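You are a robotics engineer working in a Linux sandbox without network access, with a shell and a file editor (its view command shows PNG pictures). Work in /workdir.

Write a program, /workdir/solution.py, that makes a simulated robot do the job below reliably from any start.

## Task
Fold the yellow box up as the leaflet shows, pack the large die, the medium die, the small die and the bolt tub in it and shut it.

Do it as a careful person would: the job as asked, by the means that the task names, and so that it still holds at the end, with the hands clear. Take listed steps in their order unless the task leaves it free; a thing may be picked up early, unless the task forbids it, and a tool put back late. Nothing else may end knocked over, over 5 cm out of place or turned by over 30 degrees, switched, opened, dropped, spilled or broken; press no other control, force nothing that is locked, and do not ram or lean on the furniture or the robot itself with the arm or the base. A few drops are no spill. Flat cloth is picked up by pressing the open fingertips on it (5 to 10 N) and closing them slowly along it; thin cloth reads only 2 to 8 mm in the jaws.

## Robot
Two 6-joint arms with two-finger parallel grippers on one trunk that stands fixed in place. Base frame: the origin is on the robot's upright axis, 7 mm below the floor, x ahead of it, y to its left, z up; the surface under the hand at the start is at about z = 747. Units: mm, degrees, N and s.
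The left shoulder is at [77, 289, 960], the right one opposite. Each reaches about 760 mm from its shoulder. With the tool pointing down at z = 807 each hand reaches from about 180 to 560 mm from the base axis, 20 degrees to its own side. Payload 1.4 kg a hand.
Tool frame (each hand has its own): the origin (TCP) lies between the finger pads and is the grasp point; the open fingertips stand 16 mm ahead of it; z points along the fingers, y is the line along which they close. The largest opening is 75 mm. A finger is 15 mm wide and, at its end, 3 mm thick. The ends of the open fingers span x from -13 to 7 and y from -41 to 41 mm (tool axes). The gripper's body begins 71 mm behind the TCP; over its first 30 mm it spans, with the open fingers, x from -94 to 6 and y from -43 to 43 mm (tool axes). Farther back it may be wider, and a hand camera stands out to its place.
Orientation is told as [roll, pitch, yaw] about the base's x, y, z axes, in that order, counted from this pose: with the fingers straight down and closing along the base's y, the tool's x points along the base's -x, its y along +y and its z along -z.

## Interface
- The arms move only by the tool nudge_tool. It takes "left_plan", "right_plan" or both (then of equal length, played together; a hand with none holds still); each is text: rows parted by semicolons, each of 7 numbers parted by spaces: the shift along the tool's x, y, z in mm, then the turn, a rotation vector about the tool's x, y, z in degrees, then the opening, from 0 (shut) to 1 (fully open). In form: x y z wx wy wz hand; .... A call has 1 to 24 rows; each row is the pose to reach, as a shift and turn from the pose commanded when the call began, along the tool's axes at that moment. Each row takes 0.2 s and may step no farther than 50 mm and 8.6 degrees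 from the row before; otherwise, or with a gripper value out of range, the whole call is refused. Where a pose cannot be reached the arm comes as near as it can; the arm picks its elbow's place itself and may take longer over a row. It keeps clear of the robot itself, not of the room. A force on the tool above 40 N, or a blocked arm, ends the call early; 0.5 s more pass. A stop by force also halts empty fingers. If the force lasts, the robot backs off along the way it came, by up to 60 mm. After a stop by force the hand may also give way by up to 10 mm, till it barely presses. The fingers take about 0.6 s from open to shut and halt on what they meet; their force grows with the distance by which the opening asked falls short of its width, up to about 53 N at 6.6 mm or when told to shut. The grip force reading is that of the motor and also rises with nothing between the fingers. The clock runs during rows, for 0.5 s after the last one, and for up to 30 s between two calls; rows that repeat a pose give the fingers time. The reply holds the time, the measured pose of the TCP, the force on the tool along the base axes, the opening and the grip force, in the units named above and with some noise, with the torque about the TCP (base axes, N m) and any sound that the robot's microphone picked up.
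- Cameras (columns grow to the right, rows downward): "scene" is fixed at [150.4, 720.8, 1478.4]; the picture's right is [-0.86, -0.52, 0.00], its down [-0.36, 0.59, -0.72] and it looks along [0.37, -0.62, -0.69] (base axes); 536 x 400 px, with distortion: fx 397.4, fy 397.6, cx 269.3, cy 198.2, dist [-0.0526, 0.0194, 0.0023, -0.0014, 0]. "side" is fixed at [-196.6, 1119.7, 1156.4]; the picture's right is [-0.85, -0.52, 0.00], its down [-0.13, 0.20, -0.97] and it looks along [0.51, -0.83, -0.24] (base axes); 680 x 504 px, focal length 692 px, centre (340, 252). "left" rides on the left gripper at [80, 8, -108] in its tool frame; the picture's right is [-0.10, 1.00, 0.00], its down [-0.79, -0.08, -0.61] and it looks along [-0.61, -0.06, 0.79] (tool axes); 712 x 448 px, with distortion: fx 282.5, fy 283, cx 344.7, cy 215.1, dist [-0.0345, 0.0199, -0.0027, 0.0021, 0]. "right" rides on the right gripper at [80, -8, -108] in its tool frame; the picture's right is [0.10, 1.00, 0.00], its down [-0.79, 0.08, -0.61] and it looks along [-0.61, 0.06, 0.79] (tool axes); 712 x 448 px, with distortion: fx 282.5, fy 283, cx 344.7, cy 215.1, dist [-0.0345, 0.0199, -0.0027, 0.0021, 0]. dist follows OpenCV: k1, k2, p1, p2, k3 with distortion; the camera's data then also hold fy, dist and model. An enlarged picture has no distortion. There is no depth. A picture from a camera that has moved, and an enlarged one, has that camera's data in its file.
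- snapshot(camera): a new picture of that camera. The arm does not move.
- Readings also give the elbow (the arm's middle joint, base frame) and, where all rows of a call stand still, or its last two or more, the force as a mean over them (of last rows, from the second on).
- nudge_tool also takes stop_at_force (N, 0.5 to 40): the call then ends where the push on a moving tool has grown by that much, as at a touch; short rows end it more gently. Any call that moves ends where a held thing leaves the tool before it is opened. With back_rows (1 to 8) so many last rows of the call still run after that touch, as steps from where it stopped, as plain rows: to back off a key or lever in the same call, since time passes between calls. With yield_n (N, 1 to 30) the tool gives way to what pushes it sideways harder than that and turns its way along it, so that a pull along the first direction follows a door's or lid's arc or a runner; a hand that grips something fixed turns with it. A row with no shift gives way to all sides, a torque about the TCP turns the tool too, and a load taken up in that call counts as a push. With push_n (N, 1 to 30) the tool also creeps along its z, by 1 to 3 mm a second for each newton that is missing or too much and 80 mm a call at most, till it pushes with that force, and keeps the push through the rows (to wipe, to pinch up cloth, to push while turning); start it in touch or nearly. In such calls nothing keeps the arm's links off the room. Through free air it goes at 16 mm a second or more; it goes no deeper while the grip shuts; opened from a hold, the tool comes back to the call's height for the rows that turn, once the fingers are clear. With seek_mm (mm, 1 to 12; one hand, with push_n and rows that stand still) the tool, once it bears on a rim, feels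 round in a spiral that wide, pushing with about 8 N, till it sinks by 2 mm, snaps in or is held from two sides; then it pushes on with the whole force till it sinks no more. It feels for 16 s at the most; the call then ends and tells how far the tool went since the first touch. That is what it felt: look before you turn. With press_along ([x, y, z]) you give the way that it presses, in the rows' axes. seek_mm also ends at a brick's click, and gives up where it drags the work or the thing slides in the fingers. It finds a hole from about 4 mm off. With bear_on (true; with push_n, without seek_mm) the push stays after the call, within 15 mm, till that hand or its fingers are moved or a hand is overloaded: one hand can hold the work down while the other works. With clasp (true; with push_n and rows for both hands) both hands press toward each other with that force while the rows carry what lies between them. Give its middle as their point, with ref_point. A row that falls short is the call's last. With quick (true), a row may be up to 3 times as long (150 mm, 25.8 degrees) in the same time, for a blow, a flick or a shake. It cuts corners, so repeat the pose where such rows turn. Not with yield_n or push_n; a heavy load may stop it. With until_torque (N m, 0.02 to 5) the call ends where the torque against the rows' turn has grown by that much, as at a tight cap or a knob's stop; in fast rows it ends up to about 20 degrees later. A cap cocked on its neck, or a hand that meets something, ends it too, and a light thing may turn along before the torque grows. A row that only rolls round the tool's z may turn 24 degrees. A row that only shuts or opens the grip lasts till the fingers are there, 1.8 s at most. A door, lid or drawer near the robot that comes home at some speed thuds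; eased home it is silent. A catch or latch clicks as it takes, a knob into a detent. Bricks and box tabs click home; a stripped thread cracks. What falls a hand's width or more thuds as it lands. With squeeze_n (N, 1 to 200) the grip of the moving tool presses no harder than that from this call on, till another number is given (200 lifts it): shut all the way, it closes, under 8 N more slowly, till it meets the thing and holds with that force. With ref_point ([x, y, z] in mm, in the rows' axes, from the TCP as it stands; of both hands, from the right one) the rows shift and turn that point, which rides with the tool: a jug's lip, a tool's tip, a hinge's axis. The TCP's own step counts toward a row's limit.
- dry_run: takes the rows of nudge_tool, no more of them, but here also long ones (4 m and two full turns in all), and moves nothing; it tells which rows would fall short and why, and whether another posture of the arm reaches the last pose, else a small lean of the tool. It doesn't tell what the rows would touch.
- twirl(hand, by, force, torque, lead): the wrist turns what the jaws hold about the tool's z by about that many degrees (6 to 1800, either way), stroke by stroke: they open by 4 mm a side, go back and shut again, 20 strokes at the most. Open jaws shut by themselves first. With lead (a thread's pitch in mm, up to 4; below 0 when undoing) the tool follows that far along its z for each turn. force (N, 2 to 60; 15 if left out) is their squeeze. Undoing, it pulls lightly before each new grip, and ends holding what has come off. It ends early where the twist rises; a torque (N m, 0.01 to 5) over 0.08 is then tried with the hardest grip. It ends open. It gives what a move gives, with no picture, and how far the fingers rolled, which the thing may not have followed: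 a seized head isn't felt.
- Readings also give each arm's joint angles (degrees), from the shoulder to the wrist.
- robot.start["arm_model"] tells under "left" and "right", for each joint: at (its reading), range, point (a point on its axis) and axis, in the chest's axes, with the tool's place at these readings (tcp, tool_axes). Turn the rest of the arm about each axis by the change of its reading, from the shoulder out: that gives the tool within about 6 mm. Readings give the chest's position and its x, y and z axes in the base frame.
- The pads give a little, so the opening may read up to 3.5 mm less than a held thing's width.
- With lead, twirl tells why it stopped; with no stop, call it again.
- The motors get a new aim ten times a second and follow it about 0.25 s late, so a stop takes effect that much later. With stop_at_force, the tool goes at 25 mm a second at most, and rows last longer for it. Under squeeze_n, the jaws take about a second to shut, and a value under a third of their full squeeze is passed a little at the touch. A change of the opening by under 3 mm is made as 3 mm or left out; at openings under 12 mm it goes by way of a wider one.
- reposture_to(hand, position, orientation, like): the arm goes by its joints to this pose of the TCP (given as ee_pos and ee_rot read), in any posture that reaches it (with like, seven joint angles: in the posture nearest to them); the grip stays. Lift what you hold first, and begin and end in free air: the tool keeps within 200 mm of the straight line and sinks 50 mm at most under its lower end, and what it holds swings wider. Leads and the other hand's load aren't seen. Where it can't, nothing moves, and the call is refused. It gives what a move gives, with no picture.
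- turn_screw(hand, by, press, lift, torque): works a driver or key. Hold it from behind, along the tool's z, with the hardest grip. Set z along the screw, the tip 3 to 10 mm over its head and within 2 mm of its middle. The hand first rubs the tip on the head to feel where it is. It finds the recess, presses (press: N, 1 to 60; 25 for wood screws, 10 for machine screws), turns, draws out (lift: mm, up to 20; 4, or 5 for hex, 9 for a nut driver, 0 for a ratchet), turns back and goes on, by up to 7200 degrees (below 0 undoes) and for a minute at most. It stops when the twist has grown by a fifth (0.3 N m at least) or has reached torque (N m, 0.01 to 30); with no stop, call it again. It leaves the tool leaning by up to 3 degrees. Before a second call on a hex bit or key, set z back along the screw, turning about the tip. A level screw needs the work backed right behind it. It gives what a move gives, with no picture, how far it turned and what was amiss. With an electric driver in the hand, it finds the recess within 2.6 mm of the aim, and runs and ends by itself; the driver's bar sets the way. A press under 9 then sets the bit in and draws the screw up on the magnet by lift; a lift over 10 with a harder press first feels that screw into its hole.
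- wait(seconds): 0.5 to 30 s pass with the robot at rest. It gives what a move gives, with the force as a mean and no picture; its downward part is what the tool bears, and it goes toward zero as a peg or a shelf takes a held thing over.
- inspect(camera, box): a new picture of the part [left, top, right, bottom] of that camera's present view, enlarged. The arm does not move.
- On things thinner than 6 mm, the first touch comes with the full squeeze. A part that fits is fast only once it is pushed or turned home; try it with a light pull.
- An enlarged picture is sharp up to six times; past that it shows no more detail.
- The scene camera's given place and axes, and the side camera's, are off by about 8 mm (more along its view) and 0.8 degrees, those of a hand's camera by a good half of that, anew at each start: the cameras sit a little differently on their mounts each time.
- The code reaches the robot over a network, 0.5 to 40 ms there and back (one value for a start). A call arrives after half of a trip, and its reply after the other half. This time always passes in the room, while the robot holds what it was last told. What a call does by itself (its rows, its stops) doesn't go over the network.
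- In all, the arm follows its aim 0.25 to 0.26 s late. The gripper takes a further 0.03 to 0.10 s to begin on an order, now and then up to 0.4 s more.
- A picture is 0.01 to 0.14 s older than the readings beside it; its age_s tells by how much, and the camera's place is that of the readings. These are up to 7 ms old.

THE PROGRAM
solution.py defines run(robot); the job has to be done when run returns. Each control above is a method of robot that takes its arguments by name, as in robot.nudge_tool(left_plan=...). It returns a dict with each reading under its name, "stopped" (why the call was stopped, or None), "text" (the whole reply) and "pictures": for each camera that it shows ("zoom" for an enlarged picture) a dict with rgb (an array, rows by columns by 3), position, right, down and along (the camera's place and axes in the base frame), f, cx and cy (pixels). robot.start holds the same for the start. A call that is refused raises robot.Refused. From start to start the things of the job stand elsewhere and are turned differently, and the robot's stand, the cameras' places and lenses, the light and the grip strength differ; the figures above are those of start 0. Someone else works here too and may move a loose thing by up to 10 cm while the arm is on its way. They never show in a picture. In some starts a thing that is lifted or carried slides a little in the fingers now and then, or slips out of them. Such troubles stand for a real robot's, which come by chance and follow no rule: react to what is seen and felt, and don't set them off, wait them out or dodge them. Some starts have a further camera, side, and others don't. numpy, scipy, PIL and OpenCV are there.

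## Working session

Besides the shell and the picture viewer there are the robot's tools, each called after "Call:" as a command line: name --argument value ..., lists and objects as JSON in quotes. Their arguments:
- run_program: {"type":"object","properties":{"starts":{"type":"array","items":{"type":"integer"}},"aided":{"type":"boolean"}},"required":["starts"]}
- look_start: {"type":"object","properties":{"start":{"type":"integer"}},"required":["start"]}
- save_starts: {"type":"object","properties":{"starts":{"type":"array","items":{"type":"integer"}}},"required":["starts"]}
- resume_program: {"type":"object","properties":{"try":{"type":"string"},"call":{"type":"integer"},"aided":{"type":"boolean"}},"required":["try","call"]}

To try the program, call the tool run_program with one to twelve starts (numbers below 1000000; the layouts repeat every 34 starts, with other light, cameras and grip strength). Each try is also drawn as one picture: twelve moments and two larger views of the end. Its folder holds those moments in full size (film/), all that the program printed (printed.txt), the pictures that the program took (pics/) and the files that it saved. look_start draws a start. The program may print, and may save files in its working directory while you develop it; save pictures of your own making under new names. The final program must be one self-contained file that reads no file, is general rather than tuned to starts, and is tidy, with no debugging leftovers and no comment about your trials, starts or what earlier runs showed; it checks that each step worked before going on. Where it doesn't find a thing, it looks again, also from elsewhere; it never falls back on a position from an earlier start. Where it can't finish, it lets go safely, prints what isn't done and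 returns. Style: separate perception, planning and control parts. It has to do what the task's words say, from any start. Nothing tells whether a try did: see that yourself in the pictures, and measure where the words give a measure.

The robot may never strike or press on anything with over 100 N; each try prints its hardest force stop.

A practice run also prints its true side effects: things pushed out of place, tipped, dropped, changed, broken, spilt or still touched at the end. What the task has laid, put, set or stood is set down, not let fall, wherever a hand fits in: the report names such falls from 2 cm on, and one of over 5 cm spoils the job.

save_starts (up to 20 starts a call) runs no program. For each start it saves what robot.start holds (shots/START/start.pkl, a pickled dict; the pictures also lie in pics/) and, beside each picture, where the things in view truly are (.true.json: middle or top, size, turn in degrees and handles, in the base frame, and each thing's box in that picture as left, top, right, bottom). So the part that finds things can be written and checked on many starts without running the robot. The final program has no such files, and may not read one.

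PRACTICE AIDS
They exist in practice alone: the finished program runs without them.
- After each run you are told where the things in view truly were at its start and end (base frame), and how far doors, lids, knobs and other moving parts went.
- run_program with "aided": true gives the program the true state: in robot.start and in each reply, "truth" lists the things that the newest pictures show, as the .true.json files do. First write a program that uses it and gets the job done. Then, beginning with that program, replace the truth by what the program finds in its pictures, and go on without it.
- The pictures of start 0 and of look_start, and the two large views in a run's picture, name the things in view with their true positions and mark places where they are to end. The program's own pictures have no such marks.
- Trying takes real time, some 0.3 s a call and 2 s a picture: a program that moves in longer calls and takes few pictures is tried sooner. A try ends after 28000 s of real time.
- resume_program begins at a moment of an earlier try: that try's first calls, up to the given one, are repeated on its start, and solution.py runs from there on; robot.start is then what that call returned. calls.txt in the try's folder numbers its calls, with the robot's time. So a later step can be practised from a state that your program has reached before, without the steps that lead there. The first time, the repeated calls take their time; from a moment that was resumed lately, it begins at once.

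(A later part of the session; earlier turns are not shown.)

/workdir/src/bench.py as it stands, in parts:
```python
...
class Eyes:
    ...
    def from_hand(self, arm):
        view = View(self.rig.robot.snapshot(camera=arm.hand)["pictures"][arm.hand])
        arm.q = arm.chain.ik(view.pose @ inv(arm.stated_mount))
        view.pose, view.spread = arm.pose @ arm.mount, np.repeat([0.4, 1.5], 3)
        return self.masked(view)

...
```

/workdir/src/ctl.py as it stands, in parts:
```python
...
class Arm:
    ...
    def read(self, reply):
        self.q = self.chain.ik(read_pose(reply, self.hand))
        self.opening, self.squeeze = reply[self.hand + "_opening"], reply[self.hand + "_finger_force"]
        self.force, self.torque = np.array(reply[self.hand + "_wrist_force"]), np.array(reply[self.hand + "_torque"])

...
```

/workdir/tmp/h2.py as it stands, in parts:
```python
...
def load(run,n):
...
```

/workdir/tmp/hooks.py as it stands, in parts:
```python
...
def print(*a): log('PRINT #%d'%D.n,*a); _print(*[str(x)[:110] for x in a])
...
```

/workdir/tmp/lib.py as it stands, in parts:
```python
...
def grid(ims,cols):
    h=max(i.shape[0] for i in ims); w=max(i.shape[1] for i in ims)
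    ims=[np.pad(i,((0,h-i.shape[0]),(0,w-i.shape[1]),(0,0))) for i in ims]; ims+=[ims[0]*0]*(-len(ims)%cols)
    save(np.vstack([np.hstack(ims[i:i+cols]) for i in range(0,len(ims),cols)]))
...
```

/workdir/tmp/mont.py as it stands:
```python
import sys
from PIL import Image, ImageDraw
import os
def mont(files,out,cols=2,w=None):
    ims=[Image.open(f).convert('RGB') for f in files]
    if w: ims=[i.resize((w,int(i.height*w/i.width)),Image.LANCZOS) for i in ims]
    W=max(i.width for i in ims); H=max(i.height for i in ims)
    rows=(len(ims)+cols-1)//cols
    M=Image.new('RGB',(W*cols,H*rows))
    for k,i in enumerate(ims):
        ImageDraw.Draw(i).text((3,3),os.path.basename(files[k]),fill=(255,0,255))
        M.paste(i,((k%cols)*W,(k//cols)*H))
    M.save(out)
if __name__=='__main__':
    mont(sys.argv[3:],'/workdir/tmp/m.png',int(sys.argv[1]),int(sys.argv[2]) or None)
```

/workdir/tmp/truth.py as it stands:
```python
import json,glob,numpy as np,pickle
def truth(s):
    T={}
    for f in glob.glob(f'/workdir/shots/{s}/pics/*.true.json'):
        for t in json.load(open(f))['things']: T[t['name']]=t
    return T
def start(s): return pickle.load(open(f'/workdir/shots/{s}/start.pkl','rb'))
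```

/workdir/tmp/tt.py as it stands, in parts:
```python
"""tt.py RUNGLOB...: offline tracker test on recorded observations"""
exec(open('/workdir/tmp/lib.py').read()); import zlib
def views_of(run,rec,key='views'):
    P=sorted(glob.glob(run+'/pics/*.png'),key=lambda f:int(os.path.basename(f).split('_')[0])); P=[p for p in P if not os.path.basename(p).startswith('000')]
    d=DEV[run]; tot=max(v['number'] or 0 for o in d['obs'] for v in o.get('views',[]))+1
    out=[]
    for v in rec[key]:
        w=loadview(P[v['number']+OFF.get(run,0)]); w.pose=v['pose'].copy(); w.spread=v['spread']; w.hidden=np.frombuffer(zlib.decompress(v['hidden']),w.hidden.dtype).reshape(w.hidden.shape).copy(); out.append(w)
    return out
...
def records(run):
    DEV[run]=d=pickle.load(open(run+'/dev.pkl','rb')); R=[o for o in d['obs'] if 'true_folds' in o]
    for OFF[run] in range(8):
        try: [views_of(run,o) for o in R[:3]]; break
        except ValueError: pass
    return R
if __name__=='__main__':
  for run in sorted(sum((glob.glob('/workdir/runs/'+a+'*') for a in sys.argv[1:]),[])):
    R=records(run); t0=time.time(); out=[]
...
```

Call:
run_program --starts '[37,40,64,48,61,52]' --aided true

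```text
start 37: the program ran to its end; ended at 2087 s after 1107 calls; force stops 0; side effects: none; picture: runs/130_start37/film.png
truly, at the start (base frame, mm): yellow box middle [302.0, 69.0, 733.0], turned 28.0 degrees; large die middle [486.0, -206.0, 748.0], turned 104.0 degrees; yellow box inside top [301.0, 70.0, 735.0], turned 28.0 degrees; medium die middle [428.0, -128.0, 747.0], turned 1.0 degrees; small die middle [556.0, 46.0, 746.0], turned 58.0 degrees; bolt tub middle [567.0, -61.0, 747.0], turned -37.0 degrees; yellow box left side middle [204.0, 17.0, 733.0], turned to -0.0 degrees (shut 90.0, open 0.0); yellow box back wall middle [257.0, 153.0, 733.0], turned to -0.0 degrees (shut 90.0, open 0.0); yellow box left back ear middle [160.0, 101.0, 733.0], turned to 0.0 degrees (shut 90.0, open 0.0); yellow box front wall middle [347.0, -16.0, 733.0], turned to -0.0 degrees (shut 90.0, open 0.0); yellow box left front ear middle [250.0, -69.0, 733.0], turned to -0.0 degrees (shut 90.0, open 0.0); yellow box wall top middle [360.0, -40.0, 733.0], turned to -0.0 degrees (shut 90.0, open 0.0); yellow box right side middle [400.0, 121.0, 733.0], turned to 0.0 degrees (shut 90.0, open 0.0); yellow box right back ear middle [354.0, 205.0, 733.0], turned to 0.0 degrees (shut 90.0, open 0.0); yellow box lid middle [214.0, 233.0, 733.0], turned to -0.0 degrees (shut 90.0, open 0.0); yellow box inner wall middle [373.0, -64.0, 733.0], turned to 0.0 degrees (shut 90.0, open 0.0)
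truly, at the end (base frame, mm): yellow box middle [359.0, 24.0, 733.0], turned 21.0 degrees; large die middle [314.0, 36.0, 751.0], turned 55.0 degrees; yellow box inside top [359.0, 25.0, 735.0], turned 21.0 degrees; medium die middle [381.0, 60.0, 750.0], turned -28.0 degrees; small die middle [399.0, 10.0, 749.0], turned -122.0 degrees; bolt tub middle [331.0, -13.0, 750.0], turned 53.0 degrees; caddy middle [-22.0, 472.0, 745.0], turned -43.0 degrees; yellow box lid middle [330.0, 101.0, 836.0], turned to 53.5 degrees (shut 90.0, open 0.0); yellow box lid flap middle [340.0, 75.0, 916.0], turned to 15.7 degrees (shut 90.0, open 0.0); yellow box right lid wing middle [410.0, 113.0, 833.0], turned to 98.0 degrees (shut 90.0, open 0.0); die box leaflet middle [551.0, 284.0, 865.0], turned -48.0 degrees; yellow box left lid wing middle [261.0, 55.0, 833.0], turned to 92.9 degrees (shut 90.0, open 0.0); yellow box back wall middle [328.0, 104.0, 753.0], turned to 52.2 degrees (shut 90.0, open 0.0); yellow box right back ear middle [390.0, 110.0, 758.0], turned to 88.3 degrees (shut 90.0, open 0.0); caddy leaflet middle [114.0, 747.0, 865.0], turned -43.0 degrees; yellow box left back ear middle [279.0, 66.0, 758.0], turned to 89.2 degrees (shut 90.0, open 0.0)
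truly, parts that move: yellow box left side turns from 90 (shut) to 0 (open) degrees: -0 at the start, -0 to 145.5 on the way, 89.4 at the end; yellow box back wall turns from 90 (shut) to 0 (open) degrees: -0 at the start, -1.5 to 90.8 on the way, 52.2 at the end; yellow box left back ear turns from 90 (shut) to 0 (open) degrees: 0 at the start, -19.5 to 164.8 on the way, 89.2 at the end; yellow box front wall turns from 90 (shut) to 0 (open) degrees: -0 at the start, -8.9 to 91.1 on the way, 89.4 at the end; yellow box left front ear turns from 90 (shut) to 0 (open) degrees: -0 at the start, -19.3 to 163.5 on the way, 89.6 at the end; yellow box wall top turns from 90 (shut) to 0 (open) degrees: -0 at the start, -0 to 96.8 on the way, 92.3 at the end; yellow box right side turns from 90 (shut) to 0 (open) degrees: 0 at the start, 0 to 147.5 on the way, 89.5 at the end; yellow box right back ear turns from 90 (shut) to 0 (open) degrees: 0 at the start, -28.2 to 163.9 on the way, 88.3 at the end
Not done: the lid does not stay shut

start 40: the program ran to its end; ended at 1999 s after 977 calls; force stops 0; side effects: none; picture: runs/130_start40/film.png
truly, at the start (base frame, mm): yellow box middle [364.0, 117.0, 736.0], turned 26.0 degrees; large die middle [669.0, 3.0, 751.0], turned 122.0 degrees; yellow box inside top [363.0, 118.0, 737.0], turned 26.0 degrees; medium die middle [488.0, -173.0, 749.0], turned 60.0 degrees; small die middle [444.0, -103.0, 748.0], turned 62.0 degrees; bolt tub middle [593.0, -31.0, 750.0], turned 22.0 degrees; yellow box back wall middle [321.0, 203.0, 736.0], turned to -0.0 degrees (shut 90.0, open 0.0); yellow box left side middle [264.0, 68.0, 736.0], turned to 0.0 degrees (shut 90.0, open 0.0); yellow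 box left back ear middle [223.0, 154.0, 736.0], turned to 0.0 degrees (shut 90.0, open 0.0); yellow box front wall middle [406.0, 31.0, 736.0], turned to -0.0 degrees (shut 90.0, open 0.0); yellow box left front ear middle [308.0, -19.0, 736.0], turned to -0.0 degrees (shut 90.0, open 0.0); yellow box right side middle [463.0, 166.0, 736.0], turned to 0.0 degrees (shut 90.0, open 0.0); yellow box lid middle [281.0, 284.0, 736.0], turned to 0.0 degrees (shut 90.0, open 0.0); yellow box wall top middle [418.0, 6.0, 736.0], turned to -0.0 degrees (shut 90.0, open 0.0); yellow box right back ear middle [421.0, 251.0, 736.0], turned to 0.0 degrees (shut 90.0, open 0.0); yellow box left lid wing middle [190.0, 242.0, 736.0], turned to 0.0 degrees (shut 90.0, open 0.0)
truly, at the end (base frame, mm): yellow box middle [461.0, -173.0, 736.0], turned 25.0 degrees; large die middle [488.0, -150.0, 754.0], turned -175.0 degrees; yellow box inside top [460.0, -171.0, 737.0], turned 25.0 degrees; medium die middle [422.0, -184.0, 752.0], turned 12.0 degrees; small die middle [460.0, -204.0, 751.0], turned -77.0 degrees; bolt tub middle [435.0, -148.0, 753.0], turned 16.0 degrees; yellow box left side middle [382.0, -210.0, 760.0], turned to 89.1 degrees (shut 90.0, open 0.0); yellow box left front ear middle [437.0, -259.0, 760.0], turned to 89.6 degrees (shut 90.0, open 0.0); caddy middle [57.0, 533.0, 747.0], turned -51.0 degrees; yellow box wall top middle [489.0, -235.0, 784.0], turned to 88.2 degrees (shut 90.0, open 0.0); yellow box left lid wing middle [337.0, -99.0, 818.0], turned to 94.9 degrees (shut 90.0, open 0.0); yellow box left back ear middle [379.0, -142.0, 760.0], turned to 103.4 degrees (shut 90.0, open 0.0); die box leaflet middle [548.0, 330.0, 867.0], turned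 -62.0 degrees; yellow box front wall middle [491.0, -238.0, 760.0], turned to 89.4 degrees (shut 90.0, open 0.0); yellow box inner wall middle [488.0, -232.0, 760.0], turned to 90.9 degrees (shut 90.0, open 0.0); yellow box lid flap middle [401.0, -46.0, 890.0], turned to 53.5 degrees (shut 90.0, open 0.0)
truly, parts that move: yellow box back wall turns from 90 (shut) to 0 (open) degrees: -0 at the start, -1.3 to 90.6 on the way, 11.9 at the end; yellow box left side turns from 90 (shut) to 0 (open) degrees: 0 at the start, 0 to 145.2 on the way, 89.1 at the end; yellow box left back ear turns from 90 (shut) to 0 (open) degrees: 0 at the start, -21.3 to 172 on the way, 103.4 at the end; yellow box front wall turns from 90 (shut) to 0 (open) degrees: -0 at the start, -6.6 to 90.8 on the way, 89.4 at the end; yellow box left front ear turns from 90 (shut) to 0 (open) degrees: -0 at the start, -21.2 to 163.3 on the way, 89.6 at the end; yellow box right side turns from 90 (shut) to 0 (open) degrees: 0 at the start, 0 to 145.7 on the way, 89.1 at the end; yellow box lid turns from 90 (shut) to 0 (open) degrees: 0 at the start, -0.1 to 127.3 on the way, 63.4 at the end; yellow box wall top turns from 90 (shut) to 0 (open) degrees: -0 at the start, -0.3 to 97.8 on the way, 88.2 at the end
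Trying again: something is in the left hand's way
Not done: the box is not to be seen on the table

start 64: the program ran to its end; ended at 1018 s after 426 calls; force stops 0; side effects: none; picture: runs/130_start64/film.png
truly, at the start (base frame, mm): yellow box middle [488.0, 130.0, 736.0], turned -17.0 degrees; large die middle [714.0, -158.0, 751.0], turned -37.0 degrees; yellow box inside top [489.0, 131.0, 738.0], turned -17.0 degrees; medium die middle [484.0, -130.0, 750.0], turned 119.0 degrees; small die middle [469.0, -244.0, 749.0], turned 165.0 degrees; bolt tub middle [647.0, -46.0, 750.0], turned 62.0 degrees; yellow box left front ear middle [354.0, 70.0, 736.0], turned to -0.0 degrees (shut 90.0, open 0.0); yellow box left side middle [383.0, 163.0, 736.0], turned to -0.0 degrees (shut 90.0, open 0.0); yellow box front wall middle [459.0, 38.0, 736.0], turned to -0.0 degrees (shut 90.0, open 0.0); yellow box wall top middle [451.0, 12.0, 736.0], turned to -0.0 degrees (shut 90.0, open 0.0); yellow box inner wall middle [443.0, -13.0, 736.0], turned to 0.0 degrees (shut 90.0, open 0.0); yellow box left back ear middle [411.0, 254.0, 736.0], turned to 0.0 degrees (shut 90.0, open 0.0); yellow box back wall middle [517.0, 221.0, 736.0], turned to -0.0 degrees (shut 90.0, open 0.0); yellow box right front ear middle [564.0, 4.0, 736.0], turned to -0.0 degrees (shut 90.0, open 0.0); yellow box right side middle [594.0, 97.0, 736.0], turned to 0.0 degrees (shut 90.0, open 0.0); yellow box left lid wing middle [449.0, 340.0, 736.0], turned to 0.0 degrees (shut 90.0, open 0.0)
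truly, at the end (base frame, mm): yellow box middle [488.0, 129.0, 736.0], turned -17.0 degrees; large die middle [714.0, -158.0, 751.0], turned -37.0 degrees; yellow box inside top [489.0, 131.0, 738.0], turned -17.0 degrees; medium die middle [484.0, -130.0, 750.0], turned 119.0 degrees; small die middle [469.0, -244.0, 749.0], turned 165.0 degrees; bolt tub middle [647.0, -46.0, 750.0], turned 62.0 degrees; yellow box left back ear middle [415.0, 252.0, 750.0], turned to -0.0 degrees (shut 90.0, open 0.0); yellow box left lid wing middle [449.0, 340.0, 736.0], turned to 0.0 degrees (shut 90.0, open 0.0); yellow box left side middle [387.0, 161.0, 750.0], turned to 34.0 degrees (shut 90.0, open 0.0); yellow box lid middle [544.0, 307.0, 736.0], turned to -0.0 degrees (shut 90.0, open 0.0); yellow box back wall middle [517.0, 221.0, 736.0], turned to 0.0 degrees (shut 90.0, open 0.0); yellow box left front ear middle [358.0, 68.0, 750.0], turned to -0.0 degrees (shut 90.0, open 0.0); yellow box lid flap middle [569.0, 389.0, 736.0], turned to 0.0 degrees (shut 90.0, open 0.0)
truly, parts that move: yellow box left front ear turns from 90 (shut) to 0 (open) degrees: -0 at the start, -0 to -0 on the way, -0 at the end; yellow box left side turns from 90 (shut) to 0 (open) degrees: -0 at the start, -0 to 72.2 on the way, 34 at the end; yellow box front wall turns from 90 (shut) to 0 (open) degrees: -0 at the start, -0 to -0 on the way, 0 at the end; yellow box wall top turns from 90 (shut) to 0 (open) degrees: -0 at the start, -0 to -0 on the way, -0 at the end; yellow box inner wall turns from 90 (shut) to 0 (open) degrees: 0 at the start, 0 to 0 on the way, -0 at the end; yellow box left back ear turns from 90 (shut) to 0 (open) degrees: 0 at the start, 0 to 0 on the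 way, -0 at the end; yellow box back wall turns from 90 (shut) to 0 (open) degrees: -0 at the start, -0 to -0 on the way, 0 at the end; yellow box right front ear turns from 90 (shut) to 0 (open) degrees: -0 at the start, -0 to -0 on the way, 0 at the end
Trying again: left hand misses [428. 110. 752.] by 7 at [14. 74. 50. 86. 72. 88.]
Trying again: left hand misses [428. 110. 752.] by 8 at [14. 75. 49. 86. 72. 88.]
Trying again: left hand misses [428. 110. 752.] by 8 at [14. 74. 49. 86. 72. 88.]
Trying again: left hand misses [428. 110. 752.] by 8 at [14. 75. 49. 86. 72. 88.]
Trying again: left hand misses [428. 110. 752.] by 8 at [14. 75. 49. 86. 72. 88.]
Trying again: left hand misses [428. 110. 752.] by 8 at [14. 75. 49. 86. 72. 88.]
Not done: the box cannot be brought within reach

start 48: the program ran to its end; ended at 2992 s after 1203 calls; force stops 1, the hardest at 40 N; side effects: none; picture: runs/130_start48/film.png
truly, at the start (base frame, mm): yellow box middle [509.0, 215.0, 741.0], turned 10.0 degrees; large die middle [585.0, -47.0, 756.0], turned -90.0 degrees; yellow box inside top [509.0, 217.0, 742.0], turned 10.0 degrees; medium die middle [713.0, -37.0, 754.0], turned 5.0 degrees; small die middle [416.0, -11.0, 753.0], turned 124.0 degrees; bolt tub middle [679.0, -103.0, 755.0], turned -176.0 degrees; yellow box left side middle [400.0, 196.0, 741.0], turned to 0.0 degrees (shut 90.0, open 0.0); yellow box left back ear middle [384.0, 290.0, 741.0], turned to 0.0 degrees (shut 90.0, open 0.0); yellow box left front ear middle [417.0, 100.0, 741.0], turned to -0.0 degrees (shut 90.0, open 0.0); yellow box left lid wing middle [379.0, 385.0, 741.0], turned to 0.0 degrees (shut 90.0, open 0.0); yellow box back wall middle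 [493.0, 310.0, 741.0], turned to -0.0 degrees (shut 90.0, open 0.0); yellow box front wall middle [526.0, 121.0, 741.0], turned to -0.0 degrees (shut 90.0, open 0.0); yellow box wall top middle [530.0, 94.0, 741.0], turned to -0.0 degrees (shut 90.0, open 0.0); yellow box lid middle [478.0, 399.0, 741.0], turned to -0.0 degrees (shut 90.0, open 0.0); yellow box inner wall middle [535.0, 67.0, 741.0], turned to 0.0 degrees (shut 90.0, open 0.0); yellow box right side middle [618.0, 234.0, 741.0], turned to 0.0 degrees (shut 90.0, open 0.0)
truly, at the end (base frame, mm): yellow box middle [428.0, -21.0, 741.0], turned 21.0 degrees; large die middle [451.0, 19.0, 759.0], turned -41.0 degrees; yellow box inside top [427.0, -20.0, 742.0], turned 21.0 degrees; medium die middle [782.0, -49.0, 754.0], turned 4.0 degrees; small die middle [437.0, -170.0, 753.0], turned -166.0 degrees; bolt tub middle [674.0, -110.0, 755.0], turned 164.0 degrees; yellow box lid flap middle [349.0, 184.0, 875.0], turned to 11.3 degrees (shut 90.0, open 0.0); yellow box lid middle [371.0, 128.0, 814.0], turned to 5.9 degrees (shut 90.0, open 0.0); yellow box left lid wing middle [300.0, 90.0, 830.0], turned to 97.6 degrees (shut 90.0, open 0.0); yellow box right lid wing middle [449.0, 147.0, 830.0], turned to 98.2 degrees (shut 90.0, open 0.0); yellow box left front ear middle [398.0, -106.0, 765.0], turned to 89.6 degrees (shut 90.0, open 0.0); yellow box left side middle [347.0, -52.0, 765.0], turned to 89.2 degrees (shut 90.0, open 0.0); yellow box wall top middle [452.0, -85.0, 789.0], turned to 88.6 degrees (shut 90.0, open 0.0); yellow box front wall middle [453.0, -88.0, 765.0], turned to 89.4 degrees (shut 90.0, open 0.0); yellow box inner wall middle [451.0, -82.0, 765.0], turned to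 90.6 degrees (shut 90.0, open 0.0); yellow box back wall middle [395.0, 64.0, 755.0], turned to 36.5 degrees (shut 90.0, open 0.0)
truly, parts that move: yellow box left side turns from 90 (shut) to 0 (open) degrees: 0 at the start, 0 to 145.3 on the way, 89.2 at the end; yellow box left back ear turns from 90 (shut) to 0 (open) degrees: 0 at the start, -23.6 to 164.3 on the way, 90.1 at the end; yellow box left front ear turns from 90 (shut) to 0 (open) degrees: -0 at the start, -23.6 to 162.9 on the way, 89.6 at the end; yellow box left lid wing turns from 90 (shut) to 0 (open) degrees: 0 at the start, 0 to 165.1 on the way, 97.6 at the end; yellow box back wall turns from 90 (shut) to 0 (open) degrees: -0 at the start, -1 to 90.6 on the way, 36.5 at the end; yellow box front wall turns from 90 (shut) to 0 (open) degrees: -0 at the start, -8.5 to 91.9 on the way, 89.4 at the end; yellow box wall top turns from 90 (shut) to 0 (open) degrees: -0 at the start, -0.2 to 97.5 on the way, 88.6 at the end; yellow box lid turns from 90 (shut) to 0 (open) degrees: -0 at the start, -0.1 to 21.6 on the way, 5.9 at the end
Trying again: stopped in row 22 (left hand): the force on the tool passed its limit at 40 N (the readings are from after the
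Trying again: the right hand does not reach its place
Trying again: the right hand does not reach its place
Trying again: the right hand does not reach its place
Trying again: the right hand does not reach its place
Trying again: the right hand does not reach its place
Trying again: the right hand does not reach its place
Trying again: the right hand does not reach its place
Trying again: the right hand does not reach its place
Trying again: the right hand does not reach its place
Trying again: the right hand does not reach its place
Trying again: the right hand does not reach its place
Trying again: the right hand does not reach its place
Trying again: the right hand does not reach its place
Trying again: the right hand does not reach its place
Trying again: the right hand does not reach its place
Trying again: the right hand does not reach its place
Trying again: the right hand does not reach its place
Trying again: the right hand does not reach its place
Trying again: the right hand does not reach its place
Trying again: the right hand does not reach its place
Trying again: the right hand does not reach its place
Trying again: the right hand does not reach its place
Trying again: the right hand does not reach its place
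Not done: the box is not packed

start 61: the program ran to its end; ended at 3840 s after 1773 calls; force stops 0; side effects: none; picture: runs/130_start61/film.png
truly, at the start (base frame, mm): yellow box middle [471.0, 241.0, 739.0], turned 13.0 degrees; large die middle [434.0, -25.0, 754.0], turned 40.0 degrees; yellow box inside top [470.0, 243.0, 741.0], turned 13.0 degrees; medium die middle [684.0, 61.0, 753.0], turned -100.0 degrees; small die middle [568.0, -58.0, 752.0], turned 40.0 degrees; bolt tub middle [651.0, -70.0, 753.0], turned 147.0 degrees; yellow box left side middle [363.0, 217.0, 739.0], turned to 0.0 degrees (shut 90.0, open 0.0); yellow box left front ear middle [384.0, 122.0, 739.0], turned to -0.0 degrees (shut 90.0, open 0.0); yellow box left back ear middle [342.0, 310.0, 739.0], turned to 0.0 degrees (shut 90.0, open 0.0); yellow box front wall middle [491.0, 148.0, 739.0], turned to -0.0 degrees (shut 90.0, open 0.0); yellow box wall top middle [497.0, 121.0, 739.0], turned to -0.0 degrees (shut 90.0, open 0.0); yellow box inner wall middle [503.0, 95.0, 739.0], turned to 0.0 degrees (shut 90.0, open 0.0); yellow box back wall middle [450.0, 335.0, 739.0], turned to -0.0 degrees (shut 90.0, open 0.0); yellow box left lid wing middle [332.0, 404.0, 739.0], turned to 0.0 degrees (shut 90.0, open 0.0); yellow box lid middle [430.0, 423.0, 739.0], turned to 0.0 degrees (shut 90.0, open 0.0); yellow box right side middle [579.0, 266.0, 739.0], turned to 0.0 degrees (shut 90.0, open 0.0)
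truly, at the end (base frame, mm): yellow box middle [399.0, 6.0, 739.0], turned 31.0 degrees; large die middle [355.0, 12.0, 757.0], turned -60.0 degrees; yellow box inside top [398.0, 8.0, 741.0], turned 31.0 degrees; medium die middle [684.0, 61.0, 753.0], turned -100.0 degrees; small die middle [439.0, -2.0, 755.0], turned 136.0 degrees; bolt tub middle [377.0, -31.0, 756.0], turned -114.0 degrees; yellow box lid flap middle [285.0, 195.0, 864.0], turned to 50.8 degrees (shut 90.0, open 0.0); yellow box right lid wing middle [389.0, 183.0, 822.0], turned to 88.5 degrees (shut 90.0, open 0.0); yellow box lid middle [314.0, 148.0, 806.0], turned to -0.3 degrees (shut 90.0, open 0.0); yellow box left lid wing middle [248.0, 99.0, 822.0], turned to 90.1 degrees (shut 90.0, open 0.0); yellow box right back ear middle [415.0, 95.0, 763.0], turned to 90.7 degrees (shut 90.0, open 0.0); yellow box back wall middle [352.0, 85.0, 753.0], turned to 35.7 degrees (shut 90.0, open 0.0); yellow box left front ear middle [385.0, -82.0, 763.0], turned to 89.6 degrees (shut 90.0, open 0.0); yellow box left side middle [324.0, -38.0, 763.0], turned to 89.6 degrees (shut 90.0, open 0.0); yellow box right side middle [473.0, 51.0, 763.0], turned to 89.6 degrees (shut 90.0, open 0.0); yellow box left back ear middle [312.0, 34.0, 763.0], turned to 89.8 degrees (shut 90.0, open 0.0)
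truly, parts that move: yellow box left side turns from 90 (shut) to 0 (open) degrees: 0 at the start, 0 to 146.8 on the way, 89.6 at the end; yellow box left front ear turns from 90 (shut) to 0 (open) degrees: -0 at the start, -27.7 to 163.1 on the way, 89.6 at the end; yellow box left back ear turns from 90 (shut) to 0 (open) degrees: 0 at the start, -27.7 to 162.9 on the way, 89.8 at the end; yellow box front wall turns from 90 (shut) to 0 (open) degrees: -0 at the start, -7 to 90.7 on the way, 89.4 at the end; yellow box wall top turns from 90 (shut) to 0 (open) degrees: -0 at the start, -0.3 to 97.8 on the way, 89 at the end; yellow box inner wall turns from 90 (shut) to 0 (open) degrees: 0 at the start, 0 to 108.7 on the way, 90.1 at the end; yellow box back wall turns from 90 (shut) to 0 (open) degrees: -0 at the start, -0.7 to 55.3 on the way, 35.7 at the end; yellow box left lid wing turns from 90 (shut) to 0 (open) degrees: 0 at the start, 0 to 157.6 on the way, 90.1 at the end
Trying again: right hand misses [412. 162. 837.] by 14 at [52. 72. 24. 64. 98. 52.]
Trying again: the medium die does not stay in sight
Trying again: something is in the left hand's way
Trying again: the medium die does not stay in sight
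Trying again: the medium die does not stay in sight
Trying again: the medium die does not stay in sight
Trying again: the medium die does not stay in sight
Trying again: the medium die does not stay in sight
Trying again: the medium die does not stay in sight
Trying again: the medium die does not stay in sight
Trying again: the medium die does not stay in sight
Trying again: the medium die does not stay in sight
Trying again: the medium die does not stay in sight
Trying again: something is in the left hand's way
Trying again: the medium die does not stay in sight
Trying again: the medium die does not stay in sight
Trying again: the medium die does not stay in sight
Trying again: the medium die does not stay in sight
Trying again: the medium die does not stay in sight
Trying again: the medium die does not stay in sight
Not done: the box is not packed

start 52: the program ran to its end; ended at 3050 s after 1349 calls; force stops 0; side effects: none; picture: runs/130_start52/film.png
truly, at the start (base frame, mm): yellow box middle [355.0, 149.0, 736.0], turned 47.0 degrees; large die middle [649.0, 32.0, 751.0], turned -70.0 degrees; yellow box inside top [353.0, 150.0, 738.0], turned 47.0 degrees; medium die middle [337.0, -116.0, 750.0], turned -81.0 degrees; small die middle [467.0, -157.0, 749.0], turned 137.0 degrees; bolt tub middle [489.0, -19.0, 750.0], turned 4.0 degrees; yellow box left front ear middle [351.0, 1.0, 736.0], turned to -0.0 degrees (shut 90.0, open 0.0); yellow box left side middle [279.0, 67.0, 736.0], turned to 0.0 degrees (shut 90.0, open 0.0); yellow box inner wall middle [465.0, 47.0, 736.0], turned to 0.0 degrees (shut 90.0, open 0.0); yellow box wall top middle [445.0, 65.0, 736.0], turned to -0.0 degrees (shut 90.0, open 0.0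); yellow box back wall middle [284.0, 214.0, 736.0], turned to -0.0 degrees (shut 90.0, open 0.0); yellow box front wall middle [425.0, 83.0, 736.0], turned to -0.0 degrees (shut 90.0, open 0.0); yellow box left back ear middle [210.0, 132.0, 736.0], turned to 0.0 degrees (shut 90.0, open 0.0); yellow box lid middle [218.0, 275.0, 736.0], turned to -0.0 degrees (shut 90.0, open 0.0); yellow box right back ear middle [360.0, 294.0, 736.0], turned to 0.0 degrees (shut 90.0, open 0.0); yellow box left lid wing middle [148.0, 204.0, 736.0], turned to 0.0 degrees (shut 90.0, open 0.0)
truly, at the end (base frame, mm): yellow box middle [369.0, -41.0, 736.0], turned -4.0 degrees; large die middle [661.0, 29.0, 751.0], turned -69.0 degrees; yellow box inside top [369.0, -39.0, 738.0], turned -4.0 degrees; medium die middle [398.0, -200.0, 750.0], turned -81.0 degrees; small die middle [467.0, -157.0, 749.0], turned 137.0 degrees; bolt tub middle [518.0, -99.0, 750.0], turned -146.0 degrees; yellow box lid flap middle [382.0, 167.0, 872.0], turned to 54.5 degrees (shut 90.0, open 0.0); die box leaflet middle [511.0, 359.0, 868.0], turned -51.0 degrees; yellow box left lid wing middle [299.0, 115.0, 824.0], turned to 96.8 degrees (shut 90.0, open 0.0); yellow box lid middle [379.0, 119.0, 809.0], turned to 5.1 degrees (shut 90.0, open 0.0); caddy middle [-14.0, 561.0, 748.0], turned -51.0 degrees; yellow box left front ear middle [307.0, -106.0, 761.0], turned to 89.6 degrees (shut 90.0, open 0.0); yellow box wall top middle [364.0, -109.0, 785.0], turned to 90.3 degrees (shut 90.0, open 0.0); yellow box front wall middle [364.0, -113.0, 761.0], turned to 89.4 degrees (shut 90.0, open 0.0); yellow box right lid wing middle [458.0, 105.0, 824.0], turned to 98.9 degrees (shut 90.0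, open 0.0); yellow box inner wall middle [364.0, -106.0, 761.0], turned to 88.8 degrees (shut 90.0, open 0.0)
truly, parts that move: yellow box left front ear turns from 90 (shut) to 0 (open) degrees: -0 at the start, -25.2 to 163 on the way, 89.6 at the end; yellow box left side turns from 90 (shut) to 0 (open) degrees: 0 at the start, 0 to 147.7 on the way, 89.4 at the end; yellow box inner wall turns from 90 (shut) to 0 (open) degrees: 0 at the start, 0 to 107.9 on the way, 88.8 at the end; yellow box wall top turns from 90 (shut) to 0 (open) degrees: -0 at the start, -0.3 to 97.8 on the way, 90.3 at the end; yellow box back wall turns from 90 (shut) to 0 (open) degrees: -0 at the start, -4 to 90.6 on the way, 36 at the end; yellow box front wall turns from 90 (shut) to 0 (open) degrees: -0 at the start, -7.5 to 91.2 on the way, 89.4 at the end; yellow box left back ear turns from 90 (shut) to 0 (open) degrees: 0 at the start, -25.3 to 165.5 on the way, 90.6 at the end; yellow box lid turns from 90 (shut) to 0 (open) degrees: -0 at the start, -0.3 to 19.8 on the way, 5.1 at the end
Trying again: the large die does not stay in sight
Trying again: the large die is not in the hand
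Trying again: the left hand has no free way
Trying again: the left hand has no free way
Trying again: the left hand has no free way
Trying again: the left hand has no free way
Trying again: the left hand has no free way
Trying again: the left hand has no free way
Trying again: the left hand has no free way
Trying again: the left hand has no free way
Trying again: the left hand has no free way
Trying again: the left hand has no free way
Trying again: the left hand has no free way
Trying again: the left hand has no free way
Trying again: something is in the left hand's way
Trying again: the left hand has no free way
Trying again: the left hand has no free way
Trying again: the left hand has no free way
Trying again: the left hand has no free way
Trying again: the left hand has no free way
Trying again: the left hand has no free way
Trying again: the left hand has no free way
Trying again: the left hand has no free way
Trying again: the left hand has no free way
Trying again: the left hand has no free way
Trying again: the left hand has no free way
Not done: the box is not packed
```

```bash
cd /workdir && for d in runs/130_*; do echo $d; grep -E "PRINT|END" $d/dev.txt | cut -c1-110 | tail -8; done
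```

```text
runs/130_start37
PRINT #1101 Not done: the lid does not stay shut
END #1107 t=2087 wall 1987
runs/130_start40
PRINT #778 Trying again: something is in the left hand's way
PRINT #971 Not done: the box is not to be seen on the table
END #977 t=1999 wall 1967
runs/130_start48
PRINT #1098 Trying again: the right hand does not reach its place
PRINT #1118 Trying again: the right hand does not reach its place
PRINT #1138 Trying again: the right hand does not reach its place
PRINT #1158 Trying again: the right hand does not reach its place
PRINT #1178 Trying again: the right hand does not reach its place
PRINT #1198 Trying again: the right hand does not reach its place
PRINT #1198 Not done: the box is not packed
END #1203 t=2992 wall 2346
runs/130_start52
PRINT #1235 Trying again: the left hand has no free way
PRINT #1255 Trying again: the left hand has no free way
PRINT #1278 Trying again: the left hand has no free way
PRINT #1300 Trying again: the left hand has no free way
PRINT #1322 Trying again: the left hand has no free way
PRINT #1345 Trying again: the left hand has no free way
PRINT #1345 Not done: the box is not packed
END #1349 t=3050 wall 2591
runs/130_start61
PRINT #1479 Trying again: the medium die does not stay in sight
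PRINT #1537 Trying again: the medium die does not stay in sight
PRINT #1593 Trying again: the medium die does not stay in sight
PRINT #1652 Trying again: the medium die does not stay in sight
PRINT #1710 Trying again: the medium die does not stay in sight
PRINT #1768 Trying again: the medium die does not stay in sight
PRINT #1768 Not done: the box is not packed
END #1773 t=3840 wall 2905
runs/130_start64
PRINT #157 Trying again: left hand misses [428. 110. 752.] by 7 at [14. 74. 50. 86. 72. 88.]
PRINT #202 Trying again: left hand misses [428. 110. 752.] by 8 at [14. 75. 49. 86. 72. 88.]
PRINT #247 Trying again: left hand misses [428. 110. 752.] by 8 at [14. 74. 49. 86. 72. 88.]
PRINT #292 Trying again: left hand misses [428. 110. 752.] by 8 at [14. 75. 49. 86. 72. 88.]
PRINT #337 Trying again: left hand misses [428. 110. 752.] by 8 at [14. 75. 49. 86. 72. 88.]
PRINT #382 Trying again: left hand misses [428. 110. 752.] by 8 at [14. 75. 49. 86. 72. 88.]
PRINT #421 Not done: the box cannot be brought within reach
END #426 t=1018 wall 793
```

```bash
cd /workdir
python tmp/lg.py 130_start37 | grep -v "find#" | tail -n +8 | cut -c1-210 | grep -vE "pinched|examined|^\s+\[" | tail -42
```

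```text
#786 carry r to (415,0,30)
#798 far_wing l: 99
#824 carry r to (490,20,40)  [#838 top=92(seen 20) inner=87(seen 127)]
#838 lid l:  [#846 top=92(seen 20) inner=87(seen 127)]
   lifted#854 tip [ 40.9 158.1 180.4] dev [ 1.   6.2 -4.2] op 2.3 top=92 inner=87 back=52 lid=11 flap=35 18,0,49 [#859 top=92(seen 21) inner=87(seen 127)]
#866 back l:  [#871 top=92(seen 21) inner=87(seen 127)]
   pushed#874 tip [ 34.8  28.7 137.1] dev [-0.2  6.3 -7.6] op 0.0 top=92 inner=87 back=90 lid=26 flap=52 fw=99 39,9 [#879 top=92(seen 21) inner=87(seen 127)]
#880 t=1722 pack -
#886 carry r to (370,0,20)  [#896 top=92(seen 21) inner=87(seen 127)]
#896 t=1754 pack -
   spot#900 large die shift [-2.5  1. ] like 0.89 err 2
   spot#911 large die shift [0. 0.] like 0.91 err 3  [#914 top=92(seen 22) inner=87(seen 128)]
#914 t=1781 pack -
   settle#918 r [6.6, 6.9, 5.6, 1.9]
   spot#919 medium die shift [-1.  -1.5] like 0.92 err 2
   spot#930 medium die shift [-4.  -0.5] like 0.96 err 1  [#933 top=92(seen 22) inner=87(seen 128)]
#933 t=1806 pack -
   spot#937 small die shift [-1.5  3.5] like 0.91 err 3
   spot#951 small die shift [-4.  -1.5] like 0.87 err 2  [#954 top=92(seen 21) inner=87(seen 127)]
#954 t=1839 pack -
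   spot#957 bolt tub shift [ 0.5 -3.5] like 0.95 err 3
   settle#968 r [7.3, 6.7, 3.9, 4.0, 2.2]
   spot#972 bolt tub shift [-4.5  4. ] like 0.87 err 1  [#975 top=92(seen 21) inner=87(seen 127)]
#975 t=1869 pack -
#984 t=1883 shut - 67 [#997 top=92(seen 21) inner=87(seen 127)]
   tucked#1003 tip [ -0.1 -52.1  71. ] dev [-0.1 -1.2 -0.2] op 0.0 top=92 inner=87 back=85 lid=76 flap=90
   lowered#1005 tip [  1.  -13.9  79.5] dev [ 1.   6.3 13. ] op 0.0 top=92 inner=87 lid=72 flap=95
   home#1008 tip [  0.1 -18.2  52.8] dev [0.1 8.6 6.3] op 0.0 top=92 inner=87 lid=88 flap=-2 68,52 [#1015 moved 6/0 top=92(seen 21) inner=87(seen 127)]
#1015 t=1936 shut - 64 [#1025 top=92(seen 21) inner=87(seen 127)]
   tucked#1030 tip [  0.3 -47.6  76.8] dev [0.3 2.2 0.1] op 0.0 top=92 inner=87 back=86 lid=82 flap=30 fw=98
   lowered#1032 tip [  1.5 -17.9  62.7] dev [ 1.5  2.2 -3.7] op 0.0 top=92 inner=87 lid=88 flap=30
   home#1035 tip [  0.7 -20.7  52.9] dev [0.7 6.2 6.5] op 0.0 top=92 inner=87 lid=88 flap=-2 68,53 [#1042 moved 6/0 top=92(seen 21) inner=87(seen 127)]
#1042 t=1980 shut - 65 [#1054 top=92(seen 21) inner=87(seen 127)]
   tucked#1060 tip [  0.5 -48.7  75.2] dev [0.5 1.5 0.6] op 0.0 top=92 inner=87 back=86 lid=83 flap=31 fw=98
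   lowered#1062 tip [  1.4 -17.9  62.3] dev [ 1.4  2.3 -4.1] op 0.0 top=92 inner=87 lid=88 flap=29 fw=98
   home#1065 tip [  0.9 -20.6  52.6] dev [0.9 6.2 6.2] op 0.0 top=92 inner=87 lid=88 flap=-2 fw=98 68,53 [#1072 moved 9/0 top=92(seen 21) inner=87(seen 127)]
#1072 t=2026 shut - 66 [#1083 top=92(seen 21) inner=87(seen 127)]
   tucked#1089 tip [  1.2 -49.1  74.7] dev [1.2 1.4 1.4] op 0.0 top=92 inner=87 back=86 lid=83 flap=28 fw=98
   lowered#1091 tip [  0.4 -17.3  60.7] dev [ 0.4  2.9 -5.7] op 0.0 top=92 inner=87 back=87 lid=89 flap=28 fw=98
   home#1094 tip [ -0.  -19.9  52.9] dev [-0.   6.9  6.5] op 0.0 top=92 inner=87 lid=88 flap=-2 fw=98 67,53 [#1101 moved 5/0 top=92(seen 21) inner=87(seen 127)]
PRINT #1101 Not done: the lid does not stay shut
END #1107 t=2087 wall 1987
```

```bash
cd /workdir && cat > tmp/nv.py <<'E'
"""nv.py width RUN:call...: pictures taken at given calls"""
exec(open('/workdir/tmp/lib.py').read()); ims=[]; W=int(sys.argv[1])
for x in sys.argv[2:]:
    run,*ns=x.split(':'); run='/workdir/runs/'+run; C=pickle.load(open(run+'/dev.pkl','rb'))['calls']; K=[c[0] for c in C if c[1] in('snapshot','inspect')]
    P=sorted(glob.glob(run+'/pics/*.png'),key=lambda f:int(os.path.basename(f).split('_')[0]))[-len(K):]
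    for n in map(int,ns):
        i=np.searchsorted(K,n); im=np.array(Image.open(P[i]).convert('RGB')); s=min(W/im.shape[1],W*.8/im.shape[0]); im=cv2.resize(np.clip(im*(110/im.mean()),0,255).astype(np.uint8),None,fx=s,fy=s,interpolation=cv2.INTER_AREA); cv2.putText(im,str(K[i]),(3,16),0,.5,(255,0,0),2); ims.append(im)
        T={t['name']:t for t in [c for c in C if c[0]==K[i]][0][2].get('truth',[])}; t=T.get('yellow box',{}); print(K[i],t.get('centre'),t.get('yaw'),t.get('tilt'),end='; ')
grid(ims,min(len(ims),1300//W))
E
python tmp/nv.py 420 130_start37:995:996:997:1004:1006:1009
```

```text
995 [369.0, 1.0, 733.0] 20.0 0; 996 [369.0, 1.0, 733.0] 20.0 0; 997 [369.0, 1.0, 733.0] 20.0 0; 1004 [367.0, 6.0, 733.0] 20.0 0; 1006 [367.0, 6.0, 733.0] 20.0 0; 1009 [367.0, 6.0, 733.0] 20.0 0; 
```

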